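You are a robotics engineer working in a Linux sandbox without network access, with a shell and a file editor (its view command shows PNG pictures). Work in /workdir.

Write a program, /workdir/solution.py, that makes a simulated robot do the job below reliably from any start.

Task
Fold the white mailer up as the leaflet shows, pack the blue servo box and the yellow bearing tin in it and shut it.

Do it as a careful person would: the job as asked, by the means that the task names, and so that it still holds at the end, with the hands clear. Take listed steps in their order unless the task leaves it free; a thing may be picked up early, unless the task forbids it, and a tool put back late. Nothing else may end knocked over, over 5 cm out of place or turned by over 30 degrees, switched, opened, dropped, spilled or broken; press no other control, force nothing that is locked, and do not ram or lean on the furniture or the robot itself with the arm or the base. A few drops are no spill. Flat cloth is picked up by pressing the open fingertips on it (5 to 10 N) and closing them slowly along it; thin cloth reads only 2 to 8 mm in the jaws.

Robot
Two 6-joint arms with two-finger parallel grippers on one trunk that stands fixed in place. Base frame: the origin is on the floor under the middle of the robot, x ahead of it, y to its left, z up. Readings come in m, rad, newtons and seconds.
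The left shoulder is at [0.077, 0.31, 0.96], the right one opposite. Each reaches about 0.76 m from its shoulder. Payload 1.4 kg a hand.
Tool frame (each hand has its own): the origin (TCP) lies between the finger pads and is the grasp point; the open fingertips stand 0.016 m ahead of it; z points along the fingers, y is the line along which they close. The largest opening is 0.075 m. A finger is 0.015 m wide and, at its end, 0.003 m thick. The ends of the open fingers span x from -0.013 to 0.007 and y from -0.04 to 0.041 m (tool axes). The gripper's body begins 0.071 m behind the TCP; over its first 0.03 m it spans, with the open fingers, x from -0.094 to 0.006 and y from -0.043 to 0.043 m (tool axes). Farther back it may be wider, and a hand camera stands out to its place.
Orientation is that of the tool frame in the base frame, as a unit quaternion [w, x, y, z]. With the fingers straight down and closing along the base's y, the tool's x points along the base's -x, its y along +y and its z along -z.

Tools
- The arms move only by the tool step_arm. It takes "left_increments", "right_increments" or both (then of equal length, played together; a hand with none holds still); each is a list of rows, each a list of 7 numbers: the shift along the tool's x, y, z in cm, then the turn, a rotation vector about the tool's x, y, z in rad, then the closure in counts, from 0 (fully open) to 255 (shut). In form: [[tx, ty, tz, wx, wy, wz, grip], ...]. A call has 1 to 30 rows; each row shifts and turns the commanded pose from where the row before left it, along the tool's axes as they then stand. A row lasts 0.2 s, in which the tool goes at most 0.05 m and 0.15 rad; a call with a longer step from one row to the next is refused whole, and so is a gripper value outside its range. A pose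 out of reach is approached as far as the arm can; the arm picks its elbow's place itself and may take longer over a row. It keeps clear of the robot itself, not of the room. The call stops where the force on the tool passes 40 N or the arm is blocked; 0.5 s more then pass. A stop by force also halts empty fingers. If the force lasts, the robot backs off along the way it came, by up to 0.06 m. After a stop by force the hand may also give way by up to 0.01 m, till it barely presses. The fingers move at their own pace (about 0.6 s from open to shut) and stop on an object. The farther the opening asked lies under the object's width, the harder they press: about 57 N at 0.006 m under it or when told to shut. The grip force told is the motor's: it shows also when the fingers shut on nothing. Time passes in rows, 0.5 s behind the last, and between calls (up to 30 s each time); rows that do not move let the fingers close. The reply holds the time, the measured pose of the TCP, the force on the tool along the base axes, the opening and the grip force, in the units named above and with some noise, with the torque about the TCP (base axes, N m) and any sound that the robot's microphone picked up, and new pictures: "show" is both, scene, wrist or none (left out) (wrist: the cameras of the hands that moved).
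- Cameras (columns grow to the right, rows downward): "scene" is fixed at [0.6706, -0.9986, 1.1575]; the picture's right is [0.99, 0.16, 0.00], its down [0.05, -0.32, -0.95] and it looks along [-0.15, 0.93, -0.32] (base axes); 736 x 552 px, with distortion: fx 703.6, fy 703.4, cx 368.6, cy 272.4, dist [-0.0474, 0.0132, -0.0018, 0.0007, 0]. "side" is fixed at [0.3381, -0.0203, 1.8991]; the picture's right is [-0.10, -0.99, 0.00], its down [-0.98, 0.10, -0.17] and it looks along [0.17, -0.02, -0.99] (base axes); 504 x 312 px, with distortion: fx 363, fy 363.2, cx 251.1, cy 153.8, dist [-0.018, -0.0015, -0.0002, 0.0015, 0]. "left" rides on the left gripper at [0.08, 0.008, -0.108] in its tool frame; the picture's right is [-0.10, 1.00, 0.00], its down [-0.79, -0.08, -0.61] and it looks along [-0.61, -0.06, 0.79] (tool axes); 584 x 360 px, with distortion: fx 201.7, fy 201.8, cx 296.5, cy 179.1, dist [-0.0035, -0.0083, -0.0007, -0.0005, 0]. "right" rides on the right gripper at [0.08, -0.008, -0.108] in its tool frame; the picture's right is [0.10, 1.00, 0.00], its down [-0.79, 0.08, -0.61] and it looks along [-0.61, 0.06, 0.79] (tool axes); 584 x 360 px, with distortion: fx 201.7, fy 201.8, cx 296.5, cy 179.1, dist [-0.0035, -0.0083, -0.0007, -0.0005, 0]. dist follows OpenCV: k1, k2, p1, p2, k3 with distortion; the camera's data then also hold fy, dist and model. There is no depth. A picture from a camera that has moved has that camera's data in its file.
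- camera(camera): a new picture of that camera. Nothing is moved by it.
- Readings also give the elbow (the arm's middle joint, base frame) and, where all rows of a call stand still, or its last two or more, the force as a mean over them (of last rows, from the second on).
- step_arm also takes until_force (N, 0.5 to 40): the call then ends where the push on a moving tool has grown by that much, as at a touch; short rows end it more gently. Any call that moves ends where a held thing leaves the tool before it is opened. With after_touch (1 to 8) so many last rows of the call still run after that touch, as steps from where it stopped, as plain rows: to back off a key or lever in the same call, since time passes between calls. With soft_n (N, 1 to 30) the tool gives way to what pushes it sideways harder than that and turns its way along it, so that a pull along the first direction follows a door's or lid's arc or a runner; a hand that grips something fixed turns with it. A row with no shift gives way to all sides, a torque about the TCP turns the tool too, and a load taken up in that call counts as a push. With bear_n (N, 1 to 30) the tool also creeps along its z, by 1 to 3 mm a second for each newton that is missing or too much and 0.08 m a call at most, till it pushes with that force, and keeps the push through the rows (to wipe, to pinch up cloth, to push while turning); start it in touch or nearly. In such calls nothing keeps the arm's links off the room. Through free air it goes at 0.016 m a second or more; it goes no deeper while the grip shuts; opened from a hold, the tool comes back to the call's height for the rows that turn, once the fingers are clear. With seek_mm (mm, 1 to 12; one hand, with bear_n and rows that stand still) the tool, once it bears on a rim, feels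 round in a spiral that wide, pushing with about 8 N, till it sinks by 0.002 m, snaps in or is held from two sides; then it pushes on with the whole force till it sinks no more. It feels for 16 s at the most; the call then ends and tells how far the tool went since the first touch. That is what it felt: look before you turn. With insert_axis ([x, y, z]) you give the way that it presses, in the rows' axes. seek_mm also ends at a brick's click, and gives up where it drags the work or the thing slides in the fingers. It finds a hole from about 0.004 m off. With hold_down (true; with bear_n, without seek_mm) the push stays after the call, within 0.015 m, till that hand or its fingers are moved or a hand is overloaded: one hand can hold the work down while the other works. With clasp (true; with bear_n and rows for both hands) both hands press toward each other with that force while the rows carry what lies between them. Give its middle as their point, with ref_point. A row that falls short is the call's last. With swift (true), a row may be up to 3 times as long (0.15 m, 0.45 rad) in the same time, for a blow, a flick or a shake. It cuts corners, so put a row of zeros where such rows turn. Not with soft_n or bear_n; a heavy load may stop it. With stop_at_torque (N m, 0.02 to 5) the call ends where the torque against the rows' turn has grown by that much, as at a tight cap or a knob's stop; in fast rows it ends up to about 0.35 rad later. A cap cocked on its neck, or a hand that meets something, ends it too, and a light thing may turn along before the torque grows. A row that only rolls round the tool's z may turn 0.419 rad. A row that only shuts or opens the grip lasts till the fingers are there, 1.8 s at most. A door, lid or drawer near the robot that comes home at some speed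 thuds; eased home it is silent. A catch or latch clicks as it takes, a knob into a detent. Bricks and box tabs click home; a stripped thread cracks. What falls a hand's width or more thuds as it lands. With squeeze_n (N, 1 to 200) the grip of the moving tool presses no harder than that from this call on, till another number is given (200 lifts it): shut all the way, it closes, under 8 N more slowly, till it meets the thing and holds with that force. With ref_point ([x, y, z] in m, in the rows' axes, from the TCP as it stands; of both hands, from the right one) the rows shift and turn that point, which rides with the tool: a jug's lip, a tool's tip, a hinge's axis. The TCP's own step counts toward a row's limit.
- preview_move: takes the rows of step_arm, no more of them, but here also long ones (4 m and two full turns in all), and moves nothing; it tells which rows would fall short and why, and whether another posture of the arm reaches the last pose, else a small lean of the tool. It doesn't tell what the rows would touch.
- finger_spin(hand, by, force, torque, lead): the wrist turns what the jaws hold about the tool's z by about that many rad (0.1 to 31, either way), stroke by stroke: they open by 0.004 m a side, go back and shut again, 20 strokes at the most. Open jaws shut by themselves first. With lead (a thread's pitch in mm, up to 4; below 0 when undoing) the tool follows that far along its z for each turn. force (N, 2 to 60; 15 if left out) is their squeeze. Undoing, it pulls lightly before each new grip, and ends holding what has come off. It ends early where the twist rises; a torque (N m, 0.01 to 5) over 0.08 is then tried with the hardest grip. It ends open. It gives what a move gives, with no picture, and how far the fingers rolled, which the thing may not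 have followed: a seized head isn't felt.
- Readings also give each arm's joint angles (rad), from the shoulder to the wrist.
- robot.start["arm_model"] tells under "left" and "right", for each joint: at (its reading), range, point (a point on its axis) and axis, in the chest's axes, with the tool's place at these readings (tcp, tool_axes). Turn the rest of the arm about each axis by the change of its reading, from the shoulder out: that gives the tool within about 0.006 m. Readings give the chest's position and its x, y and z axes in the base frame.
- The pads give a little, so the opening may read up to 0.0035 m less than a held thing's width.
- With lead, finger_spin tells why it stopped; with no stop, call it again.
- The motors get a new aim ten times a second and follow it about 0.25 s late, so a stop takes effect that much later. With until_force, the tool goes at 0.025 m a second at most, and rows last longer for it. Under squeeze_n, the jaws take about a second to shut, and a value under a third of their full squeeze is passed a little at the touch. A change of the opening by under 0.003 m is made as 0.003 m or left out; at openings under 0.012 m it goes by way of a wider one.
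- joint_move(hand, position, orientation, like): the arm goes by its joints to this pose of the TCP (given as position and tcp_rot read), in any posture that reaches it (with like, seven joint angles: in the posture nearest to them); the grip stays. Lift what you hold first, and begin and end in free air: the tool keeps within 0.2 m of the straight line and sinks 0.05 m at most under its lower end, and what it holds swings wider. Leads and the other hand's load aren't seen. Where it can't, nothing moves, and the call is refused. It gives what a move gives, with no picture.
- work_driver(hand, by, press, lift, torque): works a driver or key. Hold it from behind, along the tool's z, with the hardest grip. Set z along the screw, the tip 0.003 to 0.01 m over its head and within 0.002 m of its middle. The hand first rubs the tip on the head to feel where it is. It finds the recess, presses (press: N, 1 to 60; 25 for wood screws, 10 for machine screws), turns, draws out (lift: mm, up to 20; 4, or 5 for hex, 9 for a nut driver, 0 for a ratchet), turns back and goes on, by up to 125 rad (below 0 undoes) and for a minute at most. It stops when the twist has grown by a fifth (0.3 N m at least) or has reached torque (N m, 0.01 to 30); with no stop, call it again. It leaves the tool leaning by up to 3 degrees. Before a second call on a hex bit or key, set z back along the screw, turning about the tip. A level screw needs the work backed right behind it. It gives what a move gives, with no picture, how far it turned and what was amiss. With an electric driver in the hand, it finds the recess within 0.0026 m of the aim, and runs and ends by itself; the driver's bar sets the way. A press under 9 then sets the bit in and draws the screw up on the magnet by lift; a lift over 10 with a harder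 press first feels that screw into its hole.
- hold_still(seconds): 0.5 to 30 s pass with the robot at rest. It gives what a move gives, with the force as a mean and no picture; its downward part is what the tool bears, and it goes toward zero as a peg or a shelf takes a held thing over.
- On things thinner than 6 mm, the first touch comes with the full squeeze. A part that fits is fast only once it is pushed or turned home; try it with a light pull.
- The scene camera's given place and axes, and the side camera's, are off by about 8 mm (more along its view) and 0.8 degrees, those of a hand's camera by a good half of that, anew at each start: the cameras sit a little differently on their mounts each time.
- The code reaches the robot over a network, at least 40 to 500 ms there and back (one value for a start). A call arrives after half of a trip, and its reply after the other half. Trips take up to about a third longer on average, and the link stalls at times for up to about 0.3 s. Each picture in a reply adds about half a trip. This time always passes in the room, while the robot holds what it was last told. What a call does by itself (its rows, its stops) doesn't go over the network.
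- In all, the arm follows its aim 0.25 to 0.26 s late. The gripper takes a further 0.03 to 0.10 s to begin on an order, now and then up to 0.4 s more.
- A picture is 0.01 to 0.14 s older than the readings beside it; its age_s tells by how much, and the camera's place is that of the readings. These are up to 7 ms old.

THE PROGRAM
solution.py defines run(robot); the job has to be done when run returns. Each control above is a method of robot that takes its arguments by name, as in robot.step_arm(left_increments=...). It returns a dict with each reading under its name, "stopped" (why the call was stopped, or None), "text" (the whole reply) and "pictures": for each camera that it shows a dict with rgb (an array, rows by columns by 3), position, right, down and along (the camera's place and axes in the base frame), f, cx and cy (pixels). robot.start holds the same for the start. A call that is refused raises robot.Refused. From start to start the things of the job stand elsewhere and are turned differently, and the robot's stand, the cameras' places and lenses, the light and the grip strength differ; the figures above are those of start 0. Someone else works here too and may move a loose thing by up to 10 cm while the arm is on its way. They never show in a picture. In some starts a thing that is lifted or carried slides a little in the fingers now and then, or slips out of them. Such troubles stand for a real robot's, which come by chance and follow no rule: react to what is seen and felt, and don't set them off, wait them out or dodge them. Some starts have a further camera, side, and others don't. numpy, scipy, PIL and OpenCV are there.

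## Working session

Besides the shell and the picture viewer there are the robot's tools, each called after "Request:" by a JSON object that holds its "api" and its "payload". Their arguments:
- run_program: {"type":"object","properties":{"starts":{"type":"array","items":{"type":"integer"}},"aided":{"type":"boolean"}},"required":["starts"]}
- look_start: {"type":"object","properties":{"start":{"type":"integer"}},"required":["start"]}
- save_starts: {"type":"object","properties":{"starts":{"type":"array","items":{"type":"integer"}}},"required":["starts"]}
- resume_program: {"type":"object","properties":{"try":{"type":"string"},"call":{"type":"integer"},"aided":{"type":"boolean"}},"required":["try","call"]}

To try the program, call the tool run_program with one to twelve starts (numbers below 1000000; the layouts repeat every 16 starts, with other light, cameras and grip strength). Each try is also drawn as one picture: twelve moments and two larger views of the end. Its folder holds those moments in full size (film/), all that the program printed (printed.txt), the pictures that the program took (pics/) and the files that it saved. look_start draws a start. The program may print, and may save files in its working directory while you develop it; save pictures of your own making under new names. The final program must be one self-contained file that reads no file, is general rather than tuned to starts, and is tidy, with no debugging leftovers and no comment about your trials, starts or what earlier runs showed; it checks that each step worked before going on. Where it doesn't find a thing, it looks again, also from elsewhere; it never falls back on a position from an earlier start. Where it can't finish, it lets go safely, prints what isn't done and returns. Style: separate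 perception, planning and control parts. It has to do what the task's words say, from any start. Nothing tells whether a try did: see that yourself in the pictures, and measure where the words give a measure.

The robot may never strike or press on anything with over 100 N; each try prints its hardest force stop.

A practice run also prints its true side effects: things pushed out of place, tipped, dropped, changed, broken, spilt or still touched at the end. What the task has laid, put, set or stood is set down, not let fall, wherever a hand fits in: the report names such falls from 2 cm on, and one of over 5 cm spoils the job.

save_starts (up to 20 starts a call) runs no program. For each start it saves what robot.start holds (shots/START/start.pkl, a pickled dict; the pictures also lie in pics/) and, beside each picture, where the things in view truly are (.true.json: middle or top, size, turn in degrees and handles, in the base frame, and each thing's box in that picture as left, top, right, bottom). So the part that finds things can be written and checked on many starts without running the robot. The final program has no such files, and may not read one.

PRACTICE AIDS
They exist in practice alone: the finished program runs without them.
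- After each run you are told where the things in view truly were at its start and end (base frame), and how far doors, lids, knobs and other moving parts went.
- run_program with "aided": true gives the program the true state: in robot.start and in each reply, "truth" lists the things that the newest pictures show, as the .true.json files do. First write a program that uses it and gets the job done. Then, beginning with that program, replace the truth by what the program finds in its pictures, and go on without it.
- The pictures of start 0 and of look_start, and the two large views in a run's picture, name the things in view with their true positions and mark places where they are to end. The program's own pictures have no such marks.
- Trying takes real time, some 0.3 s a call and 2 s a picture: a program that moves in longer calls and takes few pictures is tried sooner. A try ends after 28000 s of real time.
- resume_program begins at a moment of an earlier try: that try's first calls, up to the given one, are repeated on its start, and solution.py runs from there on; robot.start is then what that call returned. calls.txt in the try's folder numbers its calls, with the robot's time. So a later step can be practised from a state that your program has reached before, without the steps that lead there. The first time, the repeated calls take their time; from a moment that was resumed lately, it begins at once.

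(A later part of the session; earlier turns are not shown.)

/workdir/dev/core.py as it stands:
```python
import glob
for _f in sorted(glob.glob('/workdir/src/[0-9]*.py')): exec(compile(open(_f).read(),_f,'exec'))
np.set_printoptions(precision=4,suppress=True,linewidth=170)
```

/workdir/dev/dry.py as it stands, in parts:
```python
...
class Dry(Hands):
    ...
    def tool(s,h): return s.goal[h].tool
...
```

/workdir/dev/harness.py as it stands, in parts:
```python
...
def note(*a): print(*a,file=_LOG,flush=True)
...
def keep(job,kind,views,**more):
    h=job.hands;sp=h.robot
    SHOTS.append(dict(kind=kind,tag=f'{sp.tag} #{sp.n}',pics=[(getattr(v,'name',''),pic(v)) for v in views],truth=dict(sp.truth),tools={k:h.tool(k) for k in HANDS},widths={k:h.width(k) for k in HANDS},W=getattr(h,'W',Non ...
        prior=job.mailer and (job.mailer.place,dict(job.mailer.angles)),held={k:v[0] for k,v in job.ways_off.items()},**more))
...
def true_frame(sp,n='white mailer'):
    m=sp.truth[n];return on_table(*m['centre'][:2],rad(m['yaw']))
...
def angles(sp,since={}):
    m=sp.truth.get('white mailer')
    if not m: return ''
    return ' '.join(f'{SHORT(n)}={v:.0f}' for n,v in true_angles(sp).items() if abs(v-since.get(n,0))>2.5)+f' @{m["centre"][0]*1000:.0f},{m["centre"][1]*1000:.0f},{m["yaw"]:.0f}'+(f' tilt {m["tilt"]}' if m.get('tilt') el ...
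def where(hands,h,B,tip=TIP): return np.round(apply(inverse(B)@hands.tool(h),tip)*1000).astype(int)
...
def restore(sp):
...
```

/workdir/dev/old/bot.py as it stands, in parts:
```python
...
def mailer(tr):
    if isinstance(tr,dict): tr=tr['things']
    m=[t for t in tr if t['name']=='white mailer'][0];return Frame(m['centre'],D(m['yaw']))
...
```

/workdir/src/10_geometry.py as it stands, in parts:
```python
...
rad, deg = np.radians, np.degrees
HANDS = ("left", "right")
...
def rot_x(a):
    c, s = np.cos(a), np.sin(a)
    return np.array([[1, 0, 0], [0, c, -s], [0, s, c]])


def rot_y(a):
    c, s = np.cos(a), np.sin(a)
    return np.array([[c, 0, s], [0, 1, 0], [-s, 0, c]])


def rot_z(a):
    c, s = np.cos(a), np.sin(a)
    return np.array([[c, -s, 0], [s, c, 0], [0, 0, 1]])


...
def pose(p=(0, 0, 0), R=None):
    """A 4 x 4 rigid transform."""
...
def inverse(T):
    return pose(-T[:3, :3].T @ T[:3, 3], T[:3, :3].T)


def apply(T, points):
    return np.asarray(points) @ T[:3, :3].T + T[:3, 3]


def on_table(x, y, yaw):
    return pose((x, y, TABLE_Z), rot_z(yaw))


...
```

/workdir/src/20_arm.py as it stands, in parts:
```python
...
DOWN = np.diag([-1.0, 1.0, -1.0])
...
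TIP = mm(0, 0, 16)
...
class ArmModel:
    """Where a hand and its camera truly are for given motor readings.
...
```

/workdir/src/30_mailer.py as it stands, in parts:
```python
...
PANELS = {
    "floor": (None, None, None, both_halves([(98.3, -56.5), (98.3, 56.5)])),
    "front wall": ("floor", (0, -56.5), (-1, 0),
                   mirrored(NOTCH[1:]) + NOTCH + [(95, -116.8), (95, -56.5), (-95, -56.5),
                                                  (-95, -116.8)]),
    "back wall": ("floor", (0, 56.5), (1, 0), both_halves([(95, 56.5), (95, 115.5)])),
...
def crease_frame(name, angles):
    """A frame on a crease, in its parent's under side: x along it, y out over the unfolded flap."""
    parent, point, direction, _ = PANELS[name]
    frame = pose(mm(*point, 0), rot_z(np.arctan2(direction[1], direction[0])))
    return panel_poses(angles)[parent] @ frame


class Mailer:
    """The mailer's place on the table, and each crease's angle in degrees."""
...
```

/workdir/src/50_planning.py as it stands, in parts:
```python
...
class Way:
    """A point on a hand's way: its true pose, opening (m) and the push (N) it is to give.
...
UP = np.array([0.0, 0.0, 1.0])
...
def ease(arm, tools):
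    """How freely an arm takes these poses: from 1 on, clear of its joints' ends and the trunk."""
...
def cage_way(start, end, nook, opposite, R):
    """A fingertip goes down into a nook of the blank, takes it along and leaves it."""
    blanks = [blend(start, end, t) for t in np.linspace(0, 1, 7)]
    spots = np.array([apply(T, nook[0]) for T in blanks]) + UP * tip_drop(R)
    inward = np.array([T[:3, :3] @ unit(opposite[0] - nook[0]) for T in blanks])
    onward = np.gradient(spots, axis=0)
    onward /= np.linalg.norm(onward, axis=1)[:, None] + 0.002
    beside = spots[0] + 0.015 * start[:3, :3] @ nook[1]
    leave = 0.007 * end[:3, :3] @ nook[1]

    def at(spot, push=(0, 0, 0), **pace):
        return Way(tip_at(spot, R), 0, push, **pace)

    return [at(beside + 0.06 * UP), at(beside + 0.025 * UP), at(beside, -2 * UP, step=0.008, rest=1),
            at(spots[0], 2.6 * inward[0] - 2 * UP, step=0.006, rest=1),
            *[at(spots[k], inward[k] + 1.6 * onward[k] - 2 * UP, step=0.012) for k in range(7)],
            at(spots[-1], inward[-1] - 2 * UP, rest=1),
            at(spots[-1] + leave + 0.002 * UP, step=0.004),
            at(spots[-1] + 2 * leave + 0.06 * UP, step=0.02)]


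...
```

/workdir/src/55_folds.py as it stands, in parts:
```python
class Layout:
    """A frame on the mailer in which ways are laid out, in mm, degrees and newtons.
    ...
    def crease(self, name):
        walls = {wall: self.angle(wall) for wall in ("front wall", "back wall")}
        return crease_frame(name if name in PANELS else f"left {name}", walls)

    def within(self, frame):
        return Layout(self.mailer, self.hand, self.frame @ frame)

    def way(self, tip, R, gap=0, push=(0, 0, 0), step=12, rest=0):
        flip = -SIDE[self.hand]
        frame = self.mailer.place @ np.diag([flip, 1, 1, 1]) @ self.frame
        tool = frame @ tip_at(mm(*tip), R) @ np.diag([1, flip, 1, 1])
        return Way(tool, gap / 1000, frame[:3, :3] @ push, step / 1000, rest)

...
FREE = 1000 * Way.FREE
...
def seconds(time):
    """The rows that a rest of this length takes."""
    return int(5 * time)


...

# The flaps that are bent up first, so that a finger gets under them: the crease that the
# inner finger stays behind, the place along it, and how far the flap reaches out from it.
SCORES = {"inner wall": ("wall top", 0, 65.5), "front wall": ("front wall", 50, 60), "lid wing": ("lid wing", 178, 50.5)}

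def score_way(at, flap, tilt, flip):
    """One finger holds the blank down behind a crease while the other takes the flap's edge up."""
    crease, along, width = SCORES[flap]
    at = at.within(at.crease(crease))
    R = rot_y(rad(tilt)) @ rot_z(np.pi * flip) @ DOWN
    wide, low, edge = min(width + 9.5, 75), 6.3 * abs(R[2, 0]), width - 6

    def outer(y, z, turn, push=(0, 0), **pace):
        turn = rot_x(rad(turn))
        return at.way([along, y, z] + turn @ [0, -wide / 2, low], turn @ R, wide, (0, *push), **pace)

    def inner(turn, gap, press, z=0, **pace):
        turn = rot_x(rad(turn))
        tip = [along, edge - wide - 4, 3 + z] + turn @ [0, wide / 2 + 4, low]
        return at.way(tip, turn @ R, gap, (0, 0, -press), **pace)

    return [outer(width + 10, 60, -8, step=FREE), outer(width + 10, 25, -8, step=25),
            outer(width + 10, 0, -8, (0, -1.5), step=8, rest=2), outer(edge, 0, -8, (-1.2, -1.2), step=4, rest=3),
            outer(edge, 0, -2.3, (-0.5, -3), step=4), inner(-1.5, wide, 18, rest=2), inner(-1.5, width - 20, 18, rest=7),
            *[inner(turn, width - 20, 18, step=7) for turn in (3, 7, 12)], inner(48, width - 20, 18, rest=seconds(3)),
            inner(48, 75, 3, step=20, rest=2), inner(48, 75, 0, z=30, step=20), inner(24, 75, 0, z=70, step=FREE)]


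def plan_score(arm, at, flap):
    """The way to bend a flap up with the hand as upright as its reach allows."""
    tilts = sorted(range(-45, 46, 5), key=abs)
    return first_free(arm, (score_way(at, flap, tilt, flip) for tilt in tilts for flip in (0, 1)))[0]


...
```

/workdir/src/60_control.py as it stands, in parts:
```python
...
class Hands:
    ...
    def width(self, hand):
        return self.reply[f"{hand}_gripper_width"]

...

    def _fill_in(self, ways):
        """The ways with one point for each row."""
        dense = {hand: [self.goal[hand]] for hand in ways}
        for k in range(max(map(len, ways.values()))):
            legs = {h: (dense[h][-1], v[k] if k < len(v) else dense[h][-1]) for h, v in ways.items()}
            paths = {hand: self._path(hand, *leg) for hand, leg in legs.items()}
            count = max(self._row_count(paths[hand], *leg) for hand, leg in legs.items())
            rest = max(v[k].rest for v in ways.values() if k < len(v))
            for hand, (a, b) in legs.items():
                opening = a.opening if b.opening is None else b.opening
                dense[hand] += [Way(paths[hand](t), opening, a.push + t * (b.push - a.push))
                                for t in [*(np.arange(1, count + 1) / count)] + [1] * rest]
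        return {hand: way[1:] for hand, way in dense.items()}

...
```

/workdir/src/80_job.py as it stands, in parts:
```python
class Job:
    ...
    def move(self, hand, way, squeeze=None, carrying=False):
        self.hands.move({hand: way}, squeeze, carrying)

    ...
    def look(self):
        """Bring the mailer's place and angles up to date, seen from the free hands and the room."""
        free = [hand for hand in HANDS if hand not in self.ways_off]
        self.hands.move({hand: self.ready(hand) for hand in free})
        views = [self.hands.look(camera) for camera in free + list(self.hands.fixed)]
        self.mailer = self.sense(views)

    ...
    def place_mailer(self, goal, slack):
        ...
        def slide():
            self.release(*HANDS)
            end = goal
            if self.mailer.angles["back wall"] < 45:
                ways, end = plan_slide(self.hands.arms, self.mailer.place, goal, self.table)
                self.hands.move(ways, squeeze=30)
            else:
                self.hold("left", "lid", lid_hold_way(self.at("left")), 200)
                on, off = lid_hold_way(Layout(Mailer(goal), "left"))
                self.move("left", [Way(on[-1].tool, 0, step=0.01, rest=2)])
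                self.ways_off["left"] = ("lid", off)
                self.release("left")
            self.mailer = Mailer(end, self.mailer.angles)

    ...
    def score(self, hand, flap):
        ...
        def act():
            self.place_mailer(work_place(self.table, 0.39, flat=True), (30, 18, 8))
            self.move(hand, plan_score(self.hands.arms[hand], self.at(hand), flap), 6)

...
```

```bash
cd /workdir; sed -n '73,116p;186,202p;221,282p' dev/xlib.py | cut -c1-330; dev/lg 2 220 'zzz' | sed -n 1,200p | grep -n -i -E "crease|roll|lift|LOOK" | tail -32
```

```text
def jaws(B,h,mid,lean,gap,f=(0,0),y=-15,t=22,**k):
    s=SIDE[h];C=B@crease_frame(h+' outer wall');R=rot_x(rad(-lean))@rot_y(rad(t*s))@rot_z(np.pi*(s>0))@DOWN
    return Way(C@tip_at(mm(-s*y,*mid),R),gap/1000,C[:3,:3]@np.r_[0,f],**{'step':.008,**k})
def score_way(crease, along, width, tilt, flip, turn=48, press=18, opening=OPENING, drag=.006,inward=0):
    R=rot_y(rad(tilt))@rot_z(np.pi*flip)@DOWN
    low=.0063*abs(R[2,0])
    def at(edge,turn,height=0,push=(0,0),jaws=opening,about=0,**pace):
        # turned about the outer finger's tip (about=0) or the inner one's
        tool=tip_at(np.array([along,edge-opening/2,low+(BOARD if about else 0)]),R)
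        pivot=np.array([0,edge-about*(opening+.004),BOARD if about else 0])
        return Way(crease@pose(pivot+UP*height)@pose(R=rot_x(rad(turn)))@pose(-pivot)@tool,jaws,crease[:3,:3]@np.r_[0,push],**pace)
    a,b=width+.010,width-drag
    on=[at(a,-8,.06),at(a,-8,.025),at(a,-8,0,(0,-1.5),step=.008,rest=1),at(b,-8,0,(-1.2,-1.2),step=.004,rest=1)]
    down=[at(b,-2.3,0,(-.5,-3),step=.004),at(b,-1.5,0,(0,-press),about=1,rest=1)]
    shut=width-.02
    bite=[at(b,-1.5,0,(0,-press),shut,1,rest=3)]+[at(b,t,0,(-inward,-press),shut,1,step=.012) for t in(3,7,12,18,26,36,turn)]
    off=[at(b,turn,0,(0,-3),OPENING,1,step=.02,rest=2),at(b,turn,.03,(0,0),OPENING,1,step=.02),at(b,turn/2,.07,(0,0),OPENING,1)]
    return on,down,bite,off
def score(hands,h,n,al,wd,wait=4,squeeze=6,**k):
    sp=hands.robot;only=' '.join(SHORT(k) for k in CREASES if k.startswith(n) or 'top' in n and k==h+' inner wall')
    def st(t): 
        C=truthB(hands)@crease_frame(n);w=hands.width(h);s=np.sign((C[:3,:3].T@hands.tool(h)[:3,1])[1])
        note(' ',t,'A',where(hands,h,C,TIP-[0,s*w/2,0])[1:],'B',where(hands,h,C,TIP+[0,s*w/2,0])[1:],round(w*1000,1),hands.reply[h+'_gripper_force'],np.round(C[:3,:3].T@hands.reply[h+'_contact_force'])[1:],angles(sp,only))
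    C=truthB(hands)@crease_frame(n)
    for t,flip in((t,f) for t in sorted(range(-45,46,5),key=abs) for f in((0,1) if h=='left' else (1,0))):
        on,down,bite,off=w=score_way(C,al,wd,t,flip,**k)
        if ease(hands.arms[h],flat(w))>=1: break
    note(n,t,flip)
    hands.move({h:on[:3]},squeeze_n=squeeze);st('land');hands.move({h:on[3:]});st('drag');hands.move({h:down});st('down')
    hands.move({h:bite[0]});st('bite');[(hands.move({h:b}),st('turn')) for b in bite[1:]]
    sp.hold_still(seconds=wait)
    hands.move({h:off});note('  ',angles(sp,only))
def fing(B,h,I,lean,gap,f=(0,0),y=-15,t=22,**k):
    "by the inner finger's tip"
    return jaws(B,h,np.array(I)+gap/2*np.array([np.cos(rad(lean)),-np.sin(rad(lean))]),lean,gap,f,y,t,**k)
def P2(r,a): return np.array([r*np.cos(rad(a)),r*np.sin(rad(a))])
def inner_tip(hands,h,C):
    w=hands.width(h);s=np.sign((C[:3,:3].T@hands.tool(h)[:3,1])[1]);return where(hands,h,C,TIP-[0,s*w/2,0])[1:],where(hands,h,C,TIP+[0,s*w/2,0])[1:]
def strad(B,h,o,beta,s,gap,c=0,f=(0,0),**k):
    return jaws(B,h,P2(59,o)+[0,1.5]-P2(s,beta)+P2(c,beta-90),90-beta,gap,f,**k)
def chain(B,h,o,t,i,r=42,d=45,f=(0,0),off=(0,0),top=57,**k):
    O=P2(r,o)+[0,1.5]+P2(2+off[0],o-90);I=P2(59,o)+[0,1.5]+P2(6.9,o+t)+P2(d,o+t+i)+P2(2+off[1],o+t+i-90)
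    v=O-I;lean=deg(np.arctan2(-v[1],v[0]))
    return fing(B,h,I,min(lean,top),min(np.hypot(*v),72),f,**k)
    if finish: hands.move({L:roll_way(B,L)[-1]});st('off');hands.look(L)
def E_(B,h,g,f=12,lean=38,**k): return W(B,(96*SIDE[h],0,np.interp(g,(18,38,48,60,72),(47,53,57,61,63))),leaning(*mir(h,0,lean,180)),g/1000,(0,0,-f),**k)
def roll(hands,L,B,finish=True,other=None):
    sp=hands.robot;C=B@crease_frame(L+' outer wall');H=L[0].upper()
    def st(t): note(t,*inner_tip(hands,L,C),round(hands.width(L)*1000),hands.reply[L+'_gripper_force'],angles(sp,f'{H}OW {H}WT {H}IW FW BW {H}FE {H}BE {H}LW'))
    def close(*G):
        if other: hands.move({other:[E_(B,other,g,rest=1) for g in G]});st(f'closed {G[-1]}')
    hands.move({L:[fing(B,L,P2(84,52),55,25,P2(.4,140)),fing(B,L,P2(80,68),55,35,P2(.6,160)),fing(B,L,P2(79,84),55,40,(-.8,0))]},squeeze_n=10);st('risen')
    close(60,48,36,28)
    for I,lean,gap,f in(((-3,77),55,44,(-1.5,-.5)),((-9,75),55,42,(-2.5,-2)),((-14,70),50,38,(-2,-3.5)),((-19,64),45,34,(-1,-4))):
        hands.move({L:fing(B,L,I,lean,gap,f)});st(I)
    close(16)
    for s,r,d,f in(((89,80,45),36,22,(0,-2.5)),((89,88,55),33,30,(0,-1.5)),((89,90,70),26,38,(0,-1.2))):
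        hands.move({L:chain(B,L,*s,r,d,f)});st(s)
    hands.move({L:jaws(B,L,(-3.5,23),0,0,(0,-3),rest=3)},squeeze_n=10);st('sq10')
    hands.move({L:jaws(B,L,(-3.5,23),0,0,(0,-3),rest=3)},squeeze_n=30);st('sq30')
    if finish: hands.move({L:roll_way(B,L)[-1]});st('off');hands.look(L)
def first_raise(hands,L,B):
    st=side_log(hands,L,B);enter,rise,*_=roll_way(B,L)
    hands.move({L:enter+rise[:3]+[fing(B,L,P2(100,60),55,15,P2(.8,150),t=13),fing(B,L,P2(100,85),55,35,P2(.8,170),t=18)]},squeeze_n=12);st('risen')
    hands.move({L:[fing(B,L,P2(100,60),55,30,step=.02),fing(B,L,P2(88,40),55,20,step=.02)]});st('back')
def prefold(hands,L,B):
    sp=hands.robot;st=side_log(hands,L,B);o=now(sp,L+' outer wall');K=dict(y=10,t=22)
    hands.move({L:[fing(B,L,P2(150,35),45,10,step=.02),strad(B,L,o,o+22,-78,40,step=.02,**K),strad(B,L,o,o+22,9,40,step=.012,**K)]},squeeze_n=25);st('in')
    hands.move({L:[strad(B,L,o,o+35,8,25,**K),strad(B,L,o-3,o+48,6,25,**K),strad(B,L,o-3,o+48,5,0,rest=3,**K)]});st('sq')
    for oo,b,s,f,q in((24,92,2,2,25),(14,100,0,3,45),(6,108,-2,5,45)):
        hands.move({L:strad(B,L,oo,b,s,0,f=(0,-f),**K)},squeeze_n=q);st((oo,b))
    sp.hold_still(seconds=1)
    hands.move({L:[strad(B,L,8,105,-3,35,rest=2,**K),strad(B,L,15,100,-80,35,step=.02,**K)]});st('off')
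def second_raise(hands,L,B):
    st=side_log(hands,L,B)
    hands.move({L:[fing(B,L,(85,115),50,30,step=.02),chain(B,L,22,58,10,r=50,off=(10,15),step=.02)]},squeeze_n=10);st('out')
    for s,r,d,f,off in(((35,58,12),46,42,(-.3,0),(0,0)),((50,58,12),42,42,(-.5,0),(0,2)),((65,58,12),42,45,(-.8,0),(0,6)),((80,58,12),42,45,(-1,0),(0,8))):
        hands.move({L:chain(B,L,*s,r,d,f,off)});st(s)
def hook(hands,L,B):
    st=side_log(hands,L,B)
    for s,r,d,f,off in(((90,60,12),42,45,(-2,0),(0,8)),((90,75,22),42,45,(-2,-.5),(0,0)),((90,80,40),38,42,(-2,-1),(0,0)),((90,80,62),28,45,(-1,-1),(0,0)),((90,78,78),14,48,(0,-1),(0,0))):
        hands.move({L:chain(B,L,*s,r,d,f,off)});st(s)
def click(hands,L,B):
    st=side_log(hands,L,B)
    for k in range(3):
        hands.move({L:[jaws(B,L,(-8,12),0,28,(0,-1),rest=1),jaws(B,L,(-3.5,12),0,0,(0,-1),rest=5)]},squeeze_n=200);st('full')
        hands.move({L:[jaws(B,L,(-3.5,12),0,15,rest=1),jaws(B,L,(-3.5,26),0,15,rest=1)]});st('loose')
        hands.move({L:jaws(B,L,(-3.5,26),0,0,(0,0),rest=8)},squeeze_n=7);st('light')
        hands.move({L:[jaws(B,L,(-3.5,18),0,0,(0,-5),step=.004),jaws(B,L,(-3.5,10),0,0,(0,-8),rest=2,step=.004)]});st('down')
        if 'click' in hands.reply['text']: return True
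def grip_side(hands,L,B,f=12):
    hands.move({L:[jaws(B,L,(-10,95),0,45,step=.02),jaws(B,L,(-3.5,25),0,45,step=.012),jaws(B,L,(-3.5,25),0,0,rest=3),jaws(B,L,(-3.5,25),0,0,(0,-f))]},squeeze_n=200)
def off_side(hands,L,B):
    hands.move({L:[jaws(B,L,(-3.5,20),0,45,rest=3),jaws(B,L,(-8,90),0,45,step=.02)]})
def ears(hands,h,top=152,force=2.5):
    sp=hands.robot;B=truthB(hands);A=ang(sp);s=-SIDE[h];H=h[0].upper();only=f'FW BW {H}FE {H}BE'
    n=h+' front ear';T=np.linspace(A[n]-22,top,int((top-A[n]+22)/25)+1);F=lambda th:np.interp(th,(T[0],T[1],125,top),(0,.7,.8,force))
    path=[sweep(B,n,A,-92*s,th,40,8,mir(h,20-20*np.clip(th/100,0,1),40,0),F(th)) for th in T]
    hands.move({h:[up(path[0],.06),*path]});seen(hands,h,B,n,A,'ear',only);sp.hold_still(seconds=2)
    hands.move({h:[sweep(B,n,A,-92*s,th,42,8,mir(h,0,40,0),step=.025) for th in(110,70)]})
    n=h+' back ear';T=np.linspace(A[n]-22,top,int((top-A[n]+22)/25)+1)
    path=[sweep(B,n,A,92*s,th,42,8,mir(h,np.interp(th,(0,40,70,100),(0,25,40,45)),np.interp(th,(40,125),(50,58)),-88),F(th)) for th in T]
    out=-B[:3,0]*s
    hands.move({h:[W(B,(-170*s,0,90),leaning(*mir(h,0,45,-45))),up(up(path[0],.05,out),.03),up(path[0],.04,out),*path]});seen(hands,h,B,n,A,'ear',only);sp.hold_still(seconds=2)
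    hands.move({h:[sweep(B,n,A,92*s,th,42,8,mir(h,40,52,-88),step=.025) for th in(110,70)]+[W(B,(-180*s,-20,100),leaning(*mir(h,20,45,-60)))]});note(angles(sp))
def prefold(hands,L,B,s0=11):
    sp=hands.robot;st=side_log(hands,L,B);o=now(sp,L+' outer wall');K=dict(y=-33,t=11)
    hands.move({L:[fing(B,L,P2(150,35),45,10,step=.02),strad(B,L,o,o+22,-78,40,step=.02,**K),strad(B,L,o,o+22,s0,40,step=.012,**K)]},squeeze_n=25);st('in')
    hands.move({L:[strad(B,L,o,o+35,s0,25,**K),strad(B,L,o-5,o+50,s0,25,**K)]});st('turned')
    hands.move({L:[strad(B,L,o-5,o+50,s0-2,0,rest=3,**K)]});st('sq')
    for oo,b,s,f,q in((22,92,3,2,25),(13,100,0,3,45),(6,106,-2,5,45)):
        hands.move({L:strad(B,L,oo,b,s,0,f=(0,-f),**K)},squeeze_n=q);st((oo,b))
    sp.hold_still(seconds=1)
    hands.move({L:[strad(B,L,8,103,-3,35,rest=2,**K),strad(B,L,15,100,-80,35,step=.02,**K)]});st('off')
def prefold(hands,L,B,dx=0,last=-12,lean=16):
    sp=hands.robot;st=side_log(hands,L,B);o=now(sp,L+' outer wall');K=dict(y=-33,t=11)
    hands.move({L:[fing(B,L,P2(150,35),45,10,step=.02),strad(B,L,o,o+22,-78,40,step=.02,**K),strad(B,L,o,o+22,9,40,step=.012,**K)]},squeeze_n=30);st('in')
    hands.move({L:[jaws(B,L,(55+dx,19),25,32,**K),jaws(B,L,(57+dx,8),lean,24,(0,-2),**K),jaws(B,L,(57+dx,6),lean,24,(0,-6),rest=1,**K)]});st('down')
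    hands.move({L:jaws(B,L,(57+dx,4),lean,0,(0,-8),rest=5,**K)});st('sq')
    for l in(2,last):
        hands.move({L:jaws(B,L,(57+dx,4),l,0,(0,-6),**K)},squeeze_n=50);st(l)
    sp.hold_still(seconds=1)
    hands.move({L:[strad(B,L,8,103,-3,35,rest=2,**K),strad(B,L,15,100,-80,35,step=.02,**K)]});st('off')
70: 220 roll r[71 -16 63] w61/57 RWT=-5 RIW=88 @398,15,-91
71: 221 roll r[71 -15 61] w60/54 RWT=-11 RIW=98 @401,14,-90
72: 222 roll r[73 -14 61] w61/10 RWT=-7 RIW=94 @401,14,-90
73: 223 roll r[75 -22 17] w58/8 ROW=84 RWT=12 RIW=101 @402,13,-90
74: 224 roll r[75 -23 16] w54/57 LFE=94 LBE=75 RWT=-3 RIW=116 @402,8,-90
75: 225 roll r[74 -22 23] w54/57 LFE=88 LBE=69 @399,-1,-90 tilt 2
76: 226 roll r[75 -21 29] w57/7 RWT=11 RIW=102 @399,-1,-90 tilt 4
77: 227 roll r[76 -25 7] w56/4 LOW=1 @398,-1,-90
78: 228 roll r[75 -26 9] w54/58 RWT=-5 RIW=117 @398,-1,-90 tilt 1
79: 229 roll r[75 -25 21] w54/58 LOW=4 @398,-5,-90 tilt 4
80: 230 roll r[75 -24 26] w56/10 ROW=81 RWT=9 RIW=103 @398,-5,-90 tilt 6
81: 231 roll r[75 -26 7] w55/7 LOW=1 RFE=93 ROW=84 RWT=5 RIW=106 @397,-5,-90
82: 232 roll r[67 -22 96] w55/9 LBE=68 LOW=27 RFE=76 RBE=82 ROW=56 @396,-3,-90 tilt 27
84:LOOK 238 roll: BW=70 LFE=78 LBE=68 LOW=27 RFE=75 ROW=18 RWT=6 RIW=105 @349,-110,-65 tilt 30
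86: 240 roll r[75 -26 66] w65/2 LOW=12 RFE=106 RBE=111 ROW=97 RWT=16 RIW=69 @373,-135,-65
91:LOOK 247 back_off: LBE=63 LOW=12 RFE=89 ROW=47 RWT=16 RIW=68 @372,-135,-65
93: 249 roll r[91 -20 71] w64/1 RBE=86 ROW=81 @372,-135,-65
98:LOOK 256 back_off: @371,-136,-65
103: self.achieve(f"locking the {hand} side wall", lambda: hand in self.locked, roll)
126:LOOK 69 shift: @410,50,-77
128:LOOK 76 slide: @408,13,-86
131:LOOK 85 score: RIW=24 @406,23,-86
133:LOOK 93 score: LIW=24 @409,13,-87
135:LOOK 101 score: @422,9,-87
137:LOOK 108 slide: @412,5,-86
139:LOOK 116 score: @423,2,-87
141:LOOK 123 slide: @415,3,-86
143:LOOK 131 score: @426,-1,-86
145:LOOK 138 slide: @414,5,-86
147:LOOK 146 score: @425,0,-87
149:LOOK 153 slide: @414,3,-86
151:LOOK 161 score: @427,0,-87
```

```bash
cd /workdir; cat > dev/x.py <<'E'
CFG.update(verbose=False)
def tips(hands,h,C):
    w=hands.width(h);s=np.sign((C[:3,:3].T@hands.tool(h)[:3,1])[1]);return where(hands,h,C,TIP-[0,s*w/2,0])[1:],where(hands,h,C,TIP+[0,s*w/2,0])[1:]
def main(sp):
    job,name=restore(sp);H=job.hands
    for flap in('front wall','lid wing'):
        job.look();h='left';at=job.at(h);way=plan_score(H.arms[h],at,flap);cr=SCORES[flap][0];cr=cr if cr in PANELS else 'left '+cr
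        note(flap,np.round((inverse(job.mailer.place@crease_frame(cr,{}))@way[2].tool)[:3,:3],2).tolist())
        for k,part in enumerate([way[:3],way[3:4],way[4:5],way[5:6],way[6:7],way[7:8],way[8:10],way[10:11],way[11:]]):
            job.move(h,part,6 if k==0 else None);C=H.W@true_frame(sp)@crease_frame(cr,{})
            note(k,*tips(H,h,C),round(H.width(h)*1000,1),H.reply[h+'_gripper_force'],np.round(C[:3,:3].T@H.reply[h+'_contact_force']),angles(sp))
            if k in(2,4,6): keep(job,'x',[H.look(h)])
E
dev/mk dev/x.py
```

```text
(no output)
```

Request:
{"api": "resume_program", "payload": {"try": "078_start2", "call": 77, "aided": true}}

```text
start 2: the program ran to its end; ended at 187 s after 27 calls; force stops 0; side effects: parcel lid is still touched; picture: runs/079_start2/film.png
truly, at the start (base frame, m): white mailer middle [0.41, 0.05, 0.741], turned -77.0 degrees; blue servo box middle [0.467, 0.336, 0.75], turned -33.0 degrees; white mailer inside top [0.414, 0.051, 0.743], turned -77.0 degrees; yellow bearing tin middle [0.488, -0.346, 0.748], turned 44.0 degrees; white mailer right front ear middle [0.354, -0.086, 0.741], turned to -0.0 degrees (shut 90.0, open 0.0); white mailer right outer wall middle [0.438, -0.075, 0.741], turned to -0.0 degrees (shut 90.0, open 0.0); white mailer right wall top middle [0.445, -0.107, 0.741], turned to 0.0 degrees (shut 90.0, open 0.0); white mailer right inner wall middle [0.453, -0.138, 0.741], turned to 0.0 degrees (shut 90.0, open 0.0); white mailer front wall middle [0.326, 0.031, 0.741], turned to 0.0 degrees (shut 90.0, open 0.0); white mailer right back ear middle [0.519, -0.048, 0.741], turned to 0.0 degrees (shut 90.0, open 0.0); white mailer back wall middle [0.494, 0.069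, 0.741], turned to -0.0 degrees (shut 90.0, open 0.0); white mailer left front ear middle [0.301, 0.148, 0.741], turned to -0.0 degrees (shut 90.0, open 0.0); white mailer left outer wall middle [0.381, 0.175, 0.741], turned to -0.0 degrees (shut 90.0, open 0.0); white mailer right lid wing middle [0.601, -0.018, 0.741], turned to 0.0 degrees (shut 90.0, open 0.0); white mailer left inner wall middle [0.367, 0.238, 0.741], turned to 0.0 degrees (shut 90.0, open 0.0); white mailer left wall top middle [0.374, 0.207, 0.741], turned to 0.0 degrees (shut 90.0, open 0.0)
truly, at the end (base frame, m): white mailer middle [0.423, 0.01, 0.742], turned -89.0 degrees; blue servo box middle [0.46, 0.426, 0.75], turned 18.0 degrees; white mailer inside top [0.427, 0.01, 0.743], turned -89.0 degrees; yellow bearing tin middle [0.486, -0.408, 0.748], turned 105.0 degrees; white mailer left lid wing middle [0.593, 0.122, 0.742], turned to 0.4 degrees (shut 90.0, open 0.0); white mailer left back ear middle [0.506, 0.131, 0.742], turned to 0.7 degrees (shut 90.0, open 0.0); white mailer lid middle [0.594, 0.013, 0.741], turned to 0.0 degrees (shut 90.0, open 0.0); white mailer back wall middle [0.51, 0.012, 0.742], turned to -0.0 degrees (shut 90.0, open 0.0); white mailer tuck flap middle [0.675, 0.014, 0.742], turned to 0.1 degrees (shut 90.0, open 0.0); white mailer right inner wall middle [0.426, -0.183, 0.742], turned to -0.0 degrees (shut 90.0, open 0.0); white mailer right wall top middle [0.426, -0.151, 0.742], turned to 0.0 degrees (shut 90.0, open 0.0); white mailer left outer wall middle [0.422, 0.138, 0.742], turned to 0.0 degrees (shut 90.0, open 0.0); white mailer right outer wall middle [0.425, -0.118, 0.742], turned to 0.0 degrees (shut 90.0, open 0.0); white mailer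 left wall top middle [0.421, 0.171, 0.742], turned to 0.1 degrees (shut 90.0, open 0.0); white mailer right front ear middle [0.341, -0.111, 0.742], turned to 0.2 degrees (shut 90.0, open 0.0); white mailer left inner wall middle [0.42, 0.203, 0.742], turned to 0.0 degrees (shut 90.0, open 0.0)
truly, parts that move: white mailer right front ear turns from 90 (shut) to 0 (open) degrees: -0 at the start, -0 to 0.2 on the way, 0.2 at the end; white mailer right outer wall turns from 90 (shut) to 0 (open) degrees: -0 at the start, -0 to 0.1 on the way, 0 at the end; white mailer right wall top turns from 90 (shut) to 0 (open) degrees: 0 at the start, 0 to 0 on the way, 0 at the end; white mailer right inner wall turns from 90 (shut) to 0 (open) degrees: 0 at the start, 0 to 0 on the way, -0 at the end; white mailer front wall turns from 90 (shut) to 0 (open) degrees: 0 at the start, 0 to 12.8 on the way, 0.1 at the end; white mailer right back ear turns from 90 (shut) to 0 (open) degrees: 0 at the start, 0 to 0 on the way, 0 at the end; white mailer back wall turns from 90 (shut) to 0 (open) degrees: -0 at the start, -0.1 to -0 on the way, -0 at the end; white mailer left front ear turns from 90 (shut) to 0 (open) degrees: -0 at the start, -0 to 0.1 on the way, 0.1 at the end
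```

```bash
cd /workdir; dev/lg
```

```text
#### 079_start2
resumed /workdir/runs/078_start2/ck_prepare.pkl 0.0006
LOOK 82 : @408,13,-86
front wall [[0.87, -0.0, -0.5], [-0.07, -0.99, -0.12], [-0.5, 0.14, -0.86]]
0 [5 14] [73 5] 69.0 0.0 [3. 2. 8.] @408,13,-86
1 [2 10] [72 5] 69.5 1.8 [2. 5. 7.] @408,13,-86
2 [0 8] [69 6] 69.0 0.0 [2. 6. 8.] @419,9,-87
3 [0 9] [69 8] 68.8 0.0 [0. 4. 26.] @419,9,-87
4 [0 10] [57 7] 56.5 4.1 [0. 3. 24.] @419,9,-87
5 [-1 10] [56 11] 56.5 3.5 [-1. 4. 22.] FW=4 @419,9,-87
6 [-1 10] [54 20] 56.0 6.3 [-0. 3. 20.] FW=13 @419,9,-87
7 [-1 11] [26 38] 38.5 0.0 [-2. 5. 17.] @418,10,-87
8 [-7 79] [62 109] 75.0 0.1 [-1. -4. -1.] @421,10,-87
LOOK 99 main: @421,10,-87
lid wing [[-0.71, -0.0, 0.71], [-0.1, 0.99, -0.1], [-0.7, -0.14, -0.7]]
0 [4 12] [64 5] 60.0 0.1 [-3. 1. 6.] @421,10,-87
1 [-8 11] [52 5] 60.2 1.6 [-6. 4. 6.] @421,10,-87
2 [-7 8] [52 7] 59.7 0.1 [-5. 4. 7.] @423,10,-89
 #104 stopped in row 5 (left hand): the arm was blocked (hand on something outside)
olution.py", line 1386, in move
 self.hands.move({hand: way}, squeeze, carrying)
 ~~~~~~~~~~~~~~~^^^^^^^^^^^^^^^^^^^^^^^^^^^^^^^^
 File "solution.py", line 1673, in _move2
 try: _move(self,ways,*a,**k)
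 ~~~~~^^^^^^^^^^^^^^^^^^
 File "solution.py", line 1238, in move
 raise Hindered(self.reply["stopped"] or "a pose was out of reach")
<run_path>.Hindered: stopped in row 5 (left hand): the arm was blocked (hand on something outside); the commanded pose is now the measured one

END @424,10,-89 calls 104 real 40 from 17:12:36
```

```bash
cd /workdir; python3 - <<'E'
s=open('src/55_folds.py').read()
a=s.index('# The flaps that are bent up first');b=s.index('def plan_score')
s=s[:a]+'''# The flaps that are bent up first, so that a finger gets under them: the place along the
# crease, and how far the flap reaches out from it.
SCORES = {"inner wall": (0, 58.6), "front wall": (50, 60.3), "lid wing": (176, 50.5)}


def score_way(at, flap, tilt, flip, press=20):
    """One finger holds the blank down behind a crease while the other takes the flap's edge up."""
    along, width = SCORES[flap]
    at, wide = at.within(at.crease(flap)), min(width + 17, 75)
    R = rot_y(rad(tilt)) @ rot_z(np.pi * flip) @ DOWN

    def jaws(turn, gap, press=0, z=0, inward=0, **pace):
        turn = rot_x(rad(turn))
        heel = [along, (width - wide) / 2 - 4 - inward, 3 + z]
        return at.way(heel + turn @ [0, wide / 2 + 4, 6.3 * abs(R[2, 0])], turn @ R, gap, (0, 0, -press), **pace)

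    return [jaws(-3, wide, z=60, step=FREE), jaws(-3, wide, z=25, step=25), jaws(-3, wide, 1, step=8),
            jaws(-3, wide, press, rest=1), jaws(-3, width - 20, press, inward=2, rest=7),
            *[jaws(turn, width - 20, press, inward=4, step=7) for turn in (6, 16)],
            jaws(48, width - 20, press, inward=4, rest=seconds(3)),
            jaws(48, 75, 3, step=20, rest=2), jaws(48, 75, z=30, step=20), jaws(24, 75, z=70, step=FREE)]


'''+s[b:]
open('src/55_folds.py','w').write(s)
E
cd dev; cat > /tmp/t.py <<'E'
from core import *
arms={h:ArmModel(h,np.eye(4)) for h in HANDS}
def tilt(h,m,flap):
    at=Layout(m,h)
    for t in sorted(range(-45,46,5),key=abs):
        for f in(0,1):
            if ease(arms[h],score_way(at,flap,t,f))>=1: return f'{t:3d}'
    return '  -'
for yaw in(-105,-90,-75,-60):
  for y in(-.04,0,.04):
    print(yaw,y,' | '.join(' '.join(tilt(h,Mailer(on_table(x,y,rad(yaw))),f) for h,f in(('right','inner wall'),('left','inner wall'),('left','front wall'),('right','front wall'),('left','lid wing'))) for x in(.37,.39,.41,.43)))
E
PYTHONPATH=. python3 /tmp/t.py
```

```text
Traceback (most recent call last):
  File "/tmp/t.py", line 1, in <module>
    from core import *
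  File "/workdir/dev/core.py", line 2, in <module>
    for _f in sorted(glob.glob('/workdir/src/[0-9]*.py')): exec(compile(open(_f).read(),_f,'exec'))
                                                           ~~~~^^^^^^^^^^^^^^^^^^^^^^^^^^^^^^^^^^^^
  File "/workdir/src/10_geometry.py", line 3, in <module>
    import cv2
ModuleNotFoundError: No module named 'cv2'
```

```bash
cd /workdir/dev; echo $PYTHONPATH; cp /tmp/t.py t.py; python3 t.py
```

```text
-105 -0.04   0  -5  40  10 -40 |  -5  -5   -  15 -45 | -10  -5   -  20 -45 | -10 -10   -  25   -
-105 0 -10   0  45  10 -35 | -15   0   -  15 -35 | -15   0   -  20 -40 | -20  -5   -  20 -40
-105 0.04   -   0   -  10 -30 |   -   0   -  15 -30 | -25   0   -  20 -35 | -30   0   -  25 -35
-90 -0.04   0 -10  25  25 -45 |   0 -15  30  25 -45 |   0 -15  35  30   - |  -5 -15  40  35   -
-90 0  -5  -5  25  25 -35 |  -5  -5  30  30 -40 | -10 -10  40  40 -40 | -10 -10  45  45 -45
-90 0.04 -10   0  25  25 -30 | -15   0  25  30 -35 | -15   0  30  35 -35 | -15  -5  35  40 -40
-75 -0.04   0   -  10   - -45 |   0   -  15   -   - |   0 -25  20   -   - |   0 -30  25   -   -
-75 0   0 -10  10  45 -40 |   0 -15  15   - -40 |   0 -15  20   - -45 |  -5 -20  20   -   -
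-75 0.04  -5   0  10  40 -30 |  -5  -5  15   - -35 |  -5 -10  20   - -40 | -10 -10  25   - -40
-60 -0.04   0   -   0   -   - |   0   -   5   -   - |   0   -   5   -   - |   0   -  10   -   -
-60 0   0   -   0   - -45 |   0   -   0   -   - |   0   -   5   -   - |  -5   -  10   -   -
-60 0.04   0   -   0   - -35 |   0   -   0   - -40 |  -5   -   5   - -40 |  -5 -25  10   - -45
```

```bash
cd /workdir; python3 - <<'E'
import re
s=open('src/55_folds.py').read()
s=s.replace('''# crease, and how far the flap reaches out from it.
SCORES = {"inner wall": (0, 58.6), "front wall": (50, 60.3), "lid wing": (176, 50.5)}''','''# crease, how far the flap reaches out from it, the push on the blank and the squeeze.
SCORES = {"inner wall": (0, 58.6, 17, 9), "front wall": (50, 60.3, 20, 11), "lid wing": (174, 50.5, 13, 9)}''')
s=s.replace("def score_way(at, flap, tilt, flip, press=20):","def score_way(at, flap, tilt, flip):").replace("along, width = SCORES[flap]","along, width, press, _ = SCORES[flap]")
open('src/55_folds.py','w').write(s)
s=open('src/50_planning.py').read()
s=s.replace("""            at(spots[-1], inward[-1] - 2 * UP, rest=1),
            at(spots[-1] + leave + 0.002 * UP, step=0.004),""","""            at(spots[-1], inward[-1] + 1.6 * onward[-1] - 2 * UP, rest=1),
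            at(spots[-1], inward[-1] - 2 * UP), at(spots[-1] + leave + 0.002 * UP, step=0.004),""")
open('src/50_planning.py','w').write(s)
s=open('src/60_control.py').read()
s=s.replace('''    def _fill_in(self, ways):''','''    def settle(self, *hands):
        """Make up for what the fingertips still lack of their goals along the table."""
        goals = {hand: self.goal[hand] for hand in hands}
        lacks = {hand: (apply(goals[hand].tool, TIP) - apply(self.tool(hand), TIP)) * [1, 1, 0] for hand in hands}
        self.move({hand: Way(pose(lacks[hand]) @ goal.tool, push=goal.push, step=0.006, rest=1) for hand, goal in goals.items()})

    def _fill_in(self, ways):''')
open('src/60_control.py','w').write(s)
s=open('src/80_job.py').read()
s=s.replace("""                self.hands.move(ways, squeeze=30)
""","""                self.hands.move({hand: way[:-3] for hand, way in ways.items()}, squeeze=30)
                self.hands.settle(*HANDS)
                self.hands.move({hand: way[-3:] for hand, way in ways.items()})
""")
s=s.replace("self.at(hand), flap), 6)","self.at(hand), flap), SCORES[flap][-1])")
open('src/80_job.py','w').write(s)
E
echo "CFG.update(verbose=False,stop='score')" > dev/x.py; dev/mk dev/x.py
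```

```text
(no output)
```

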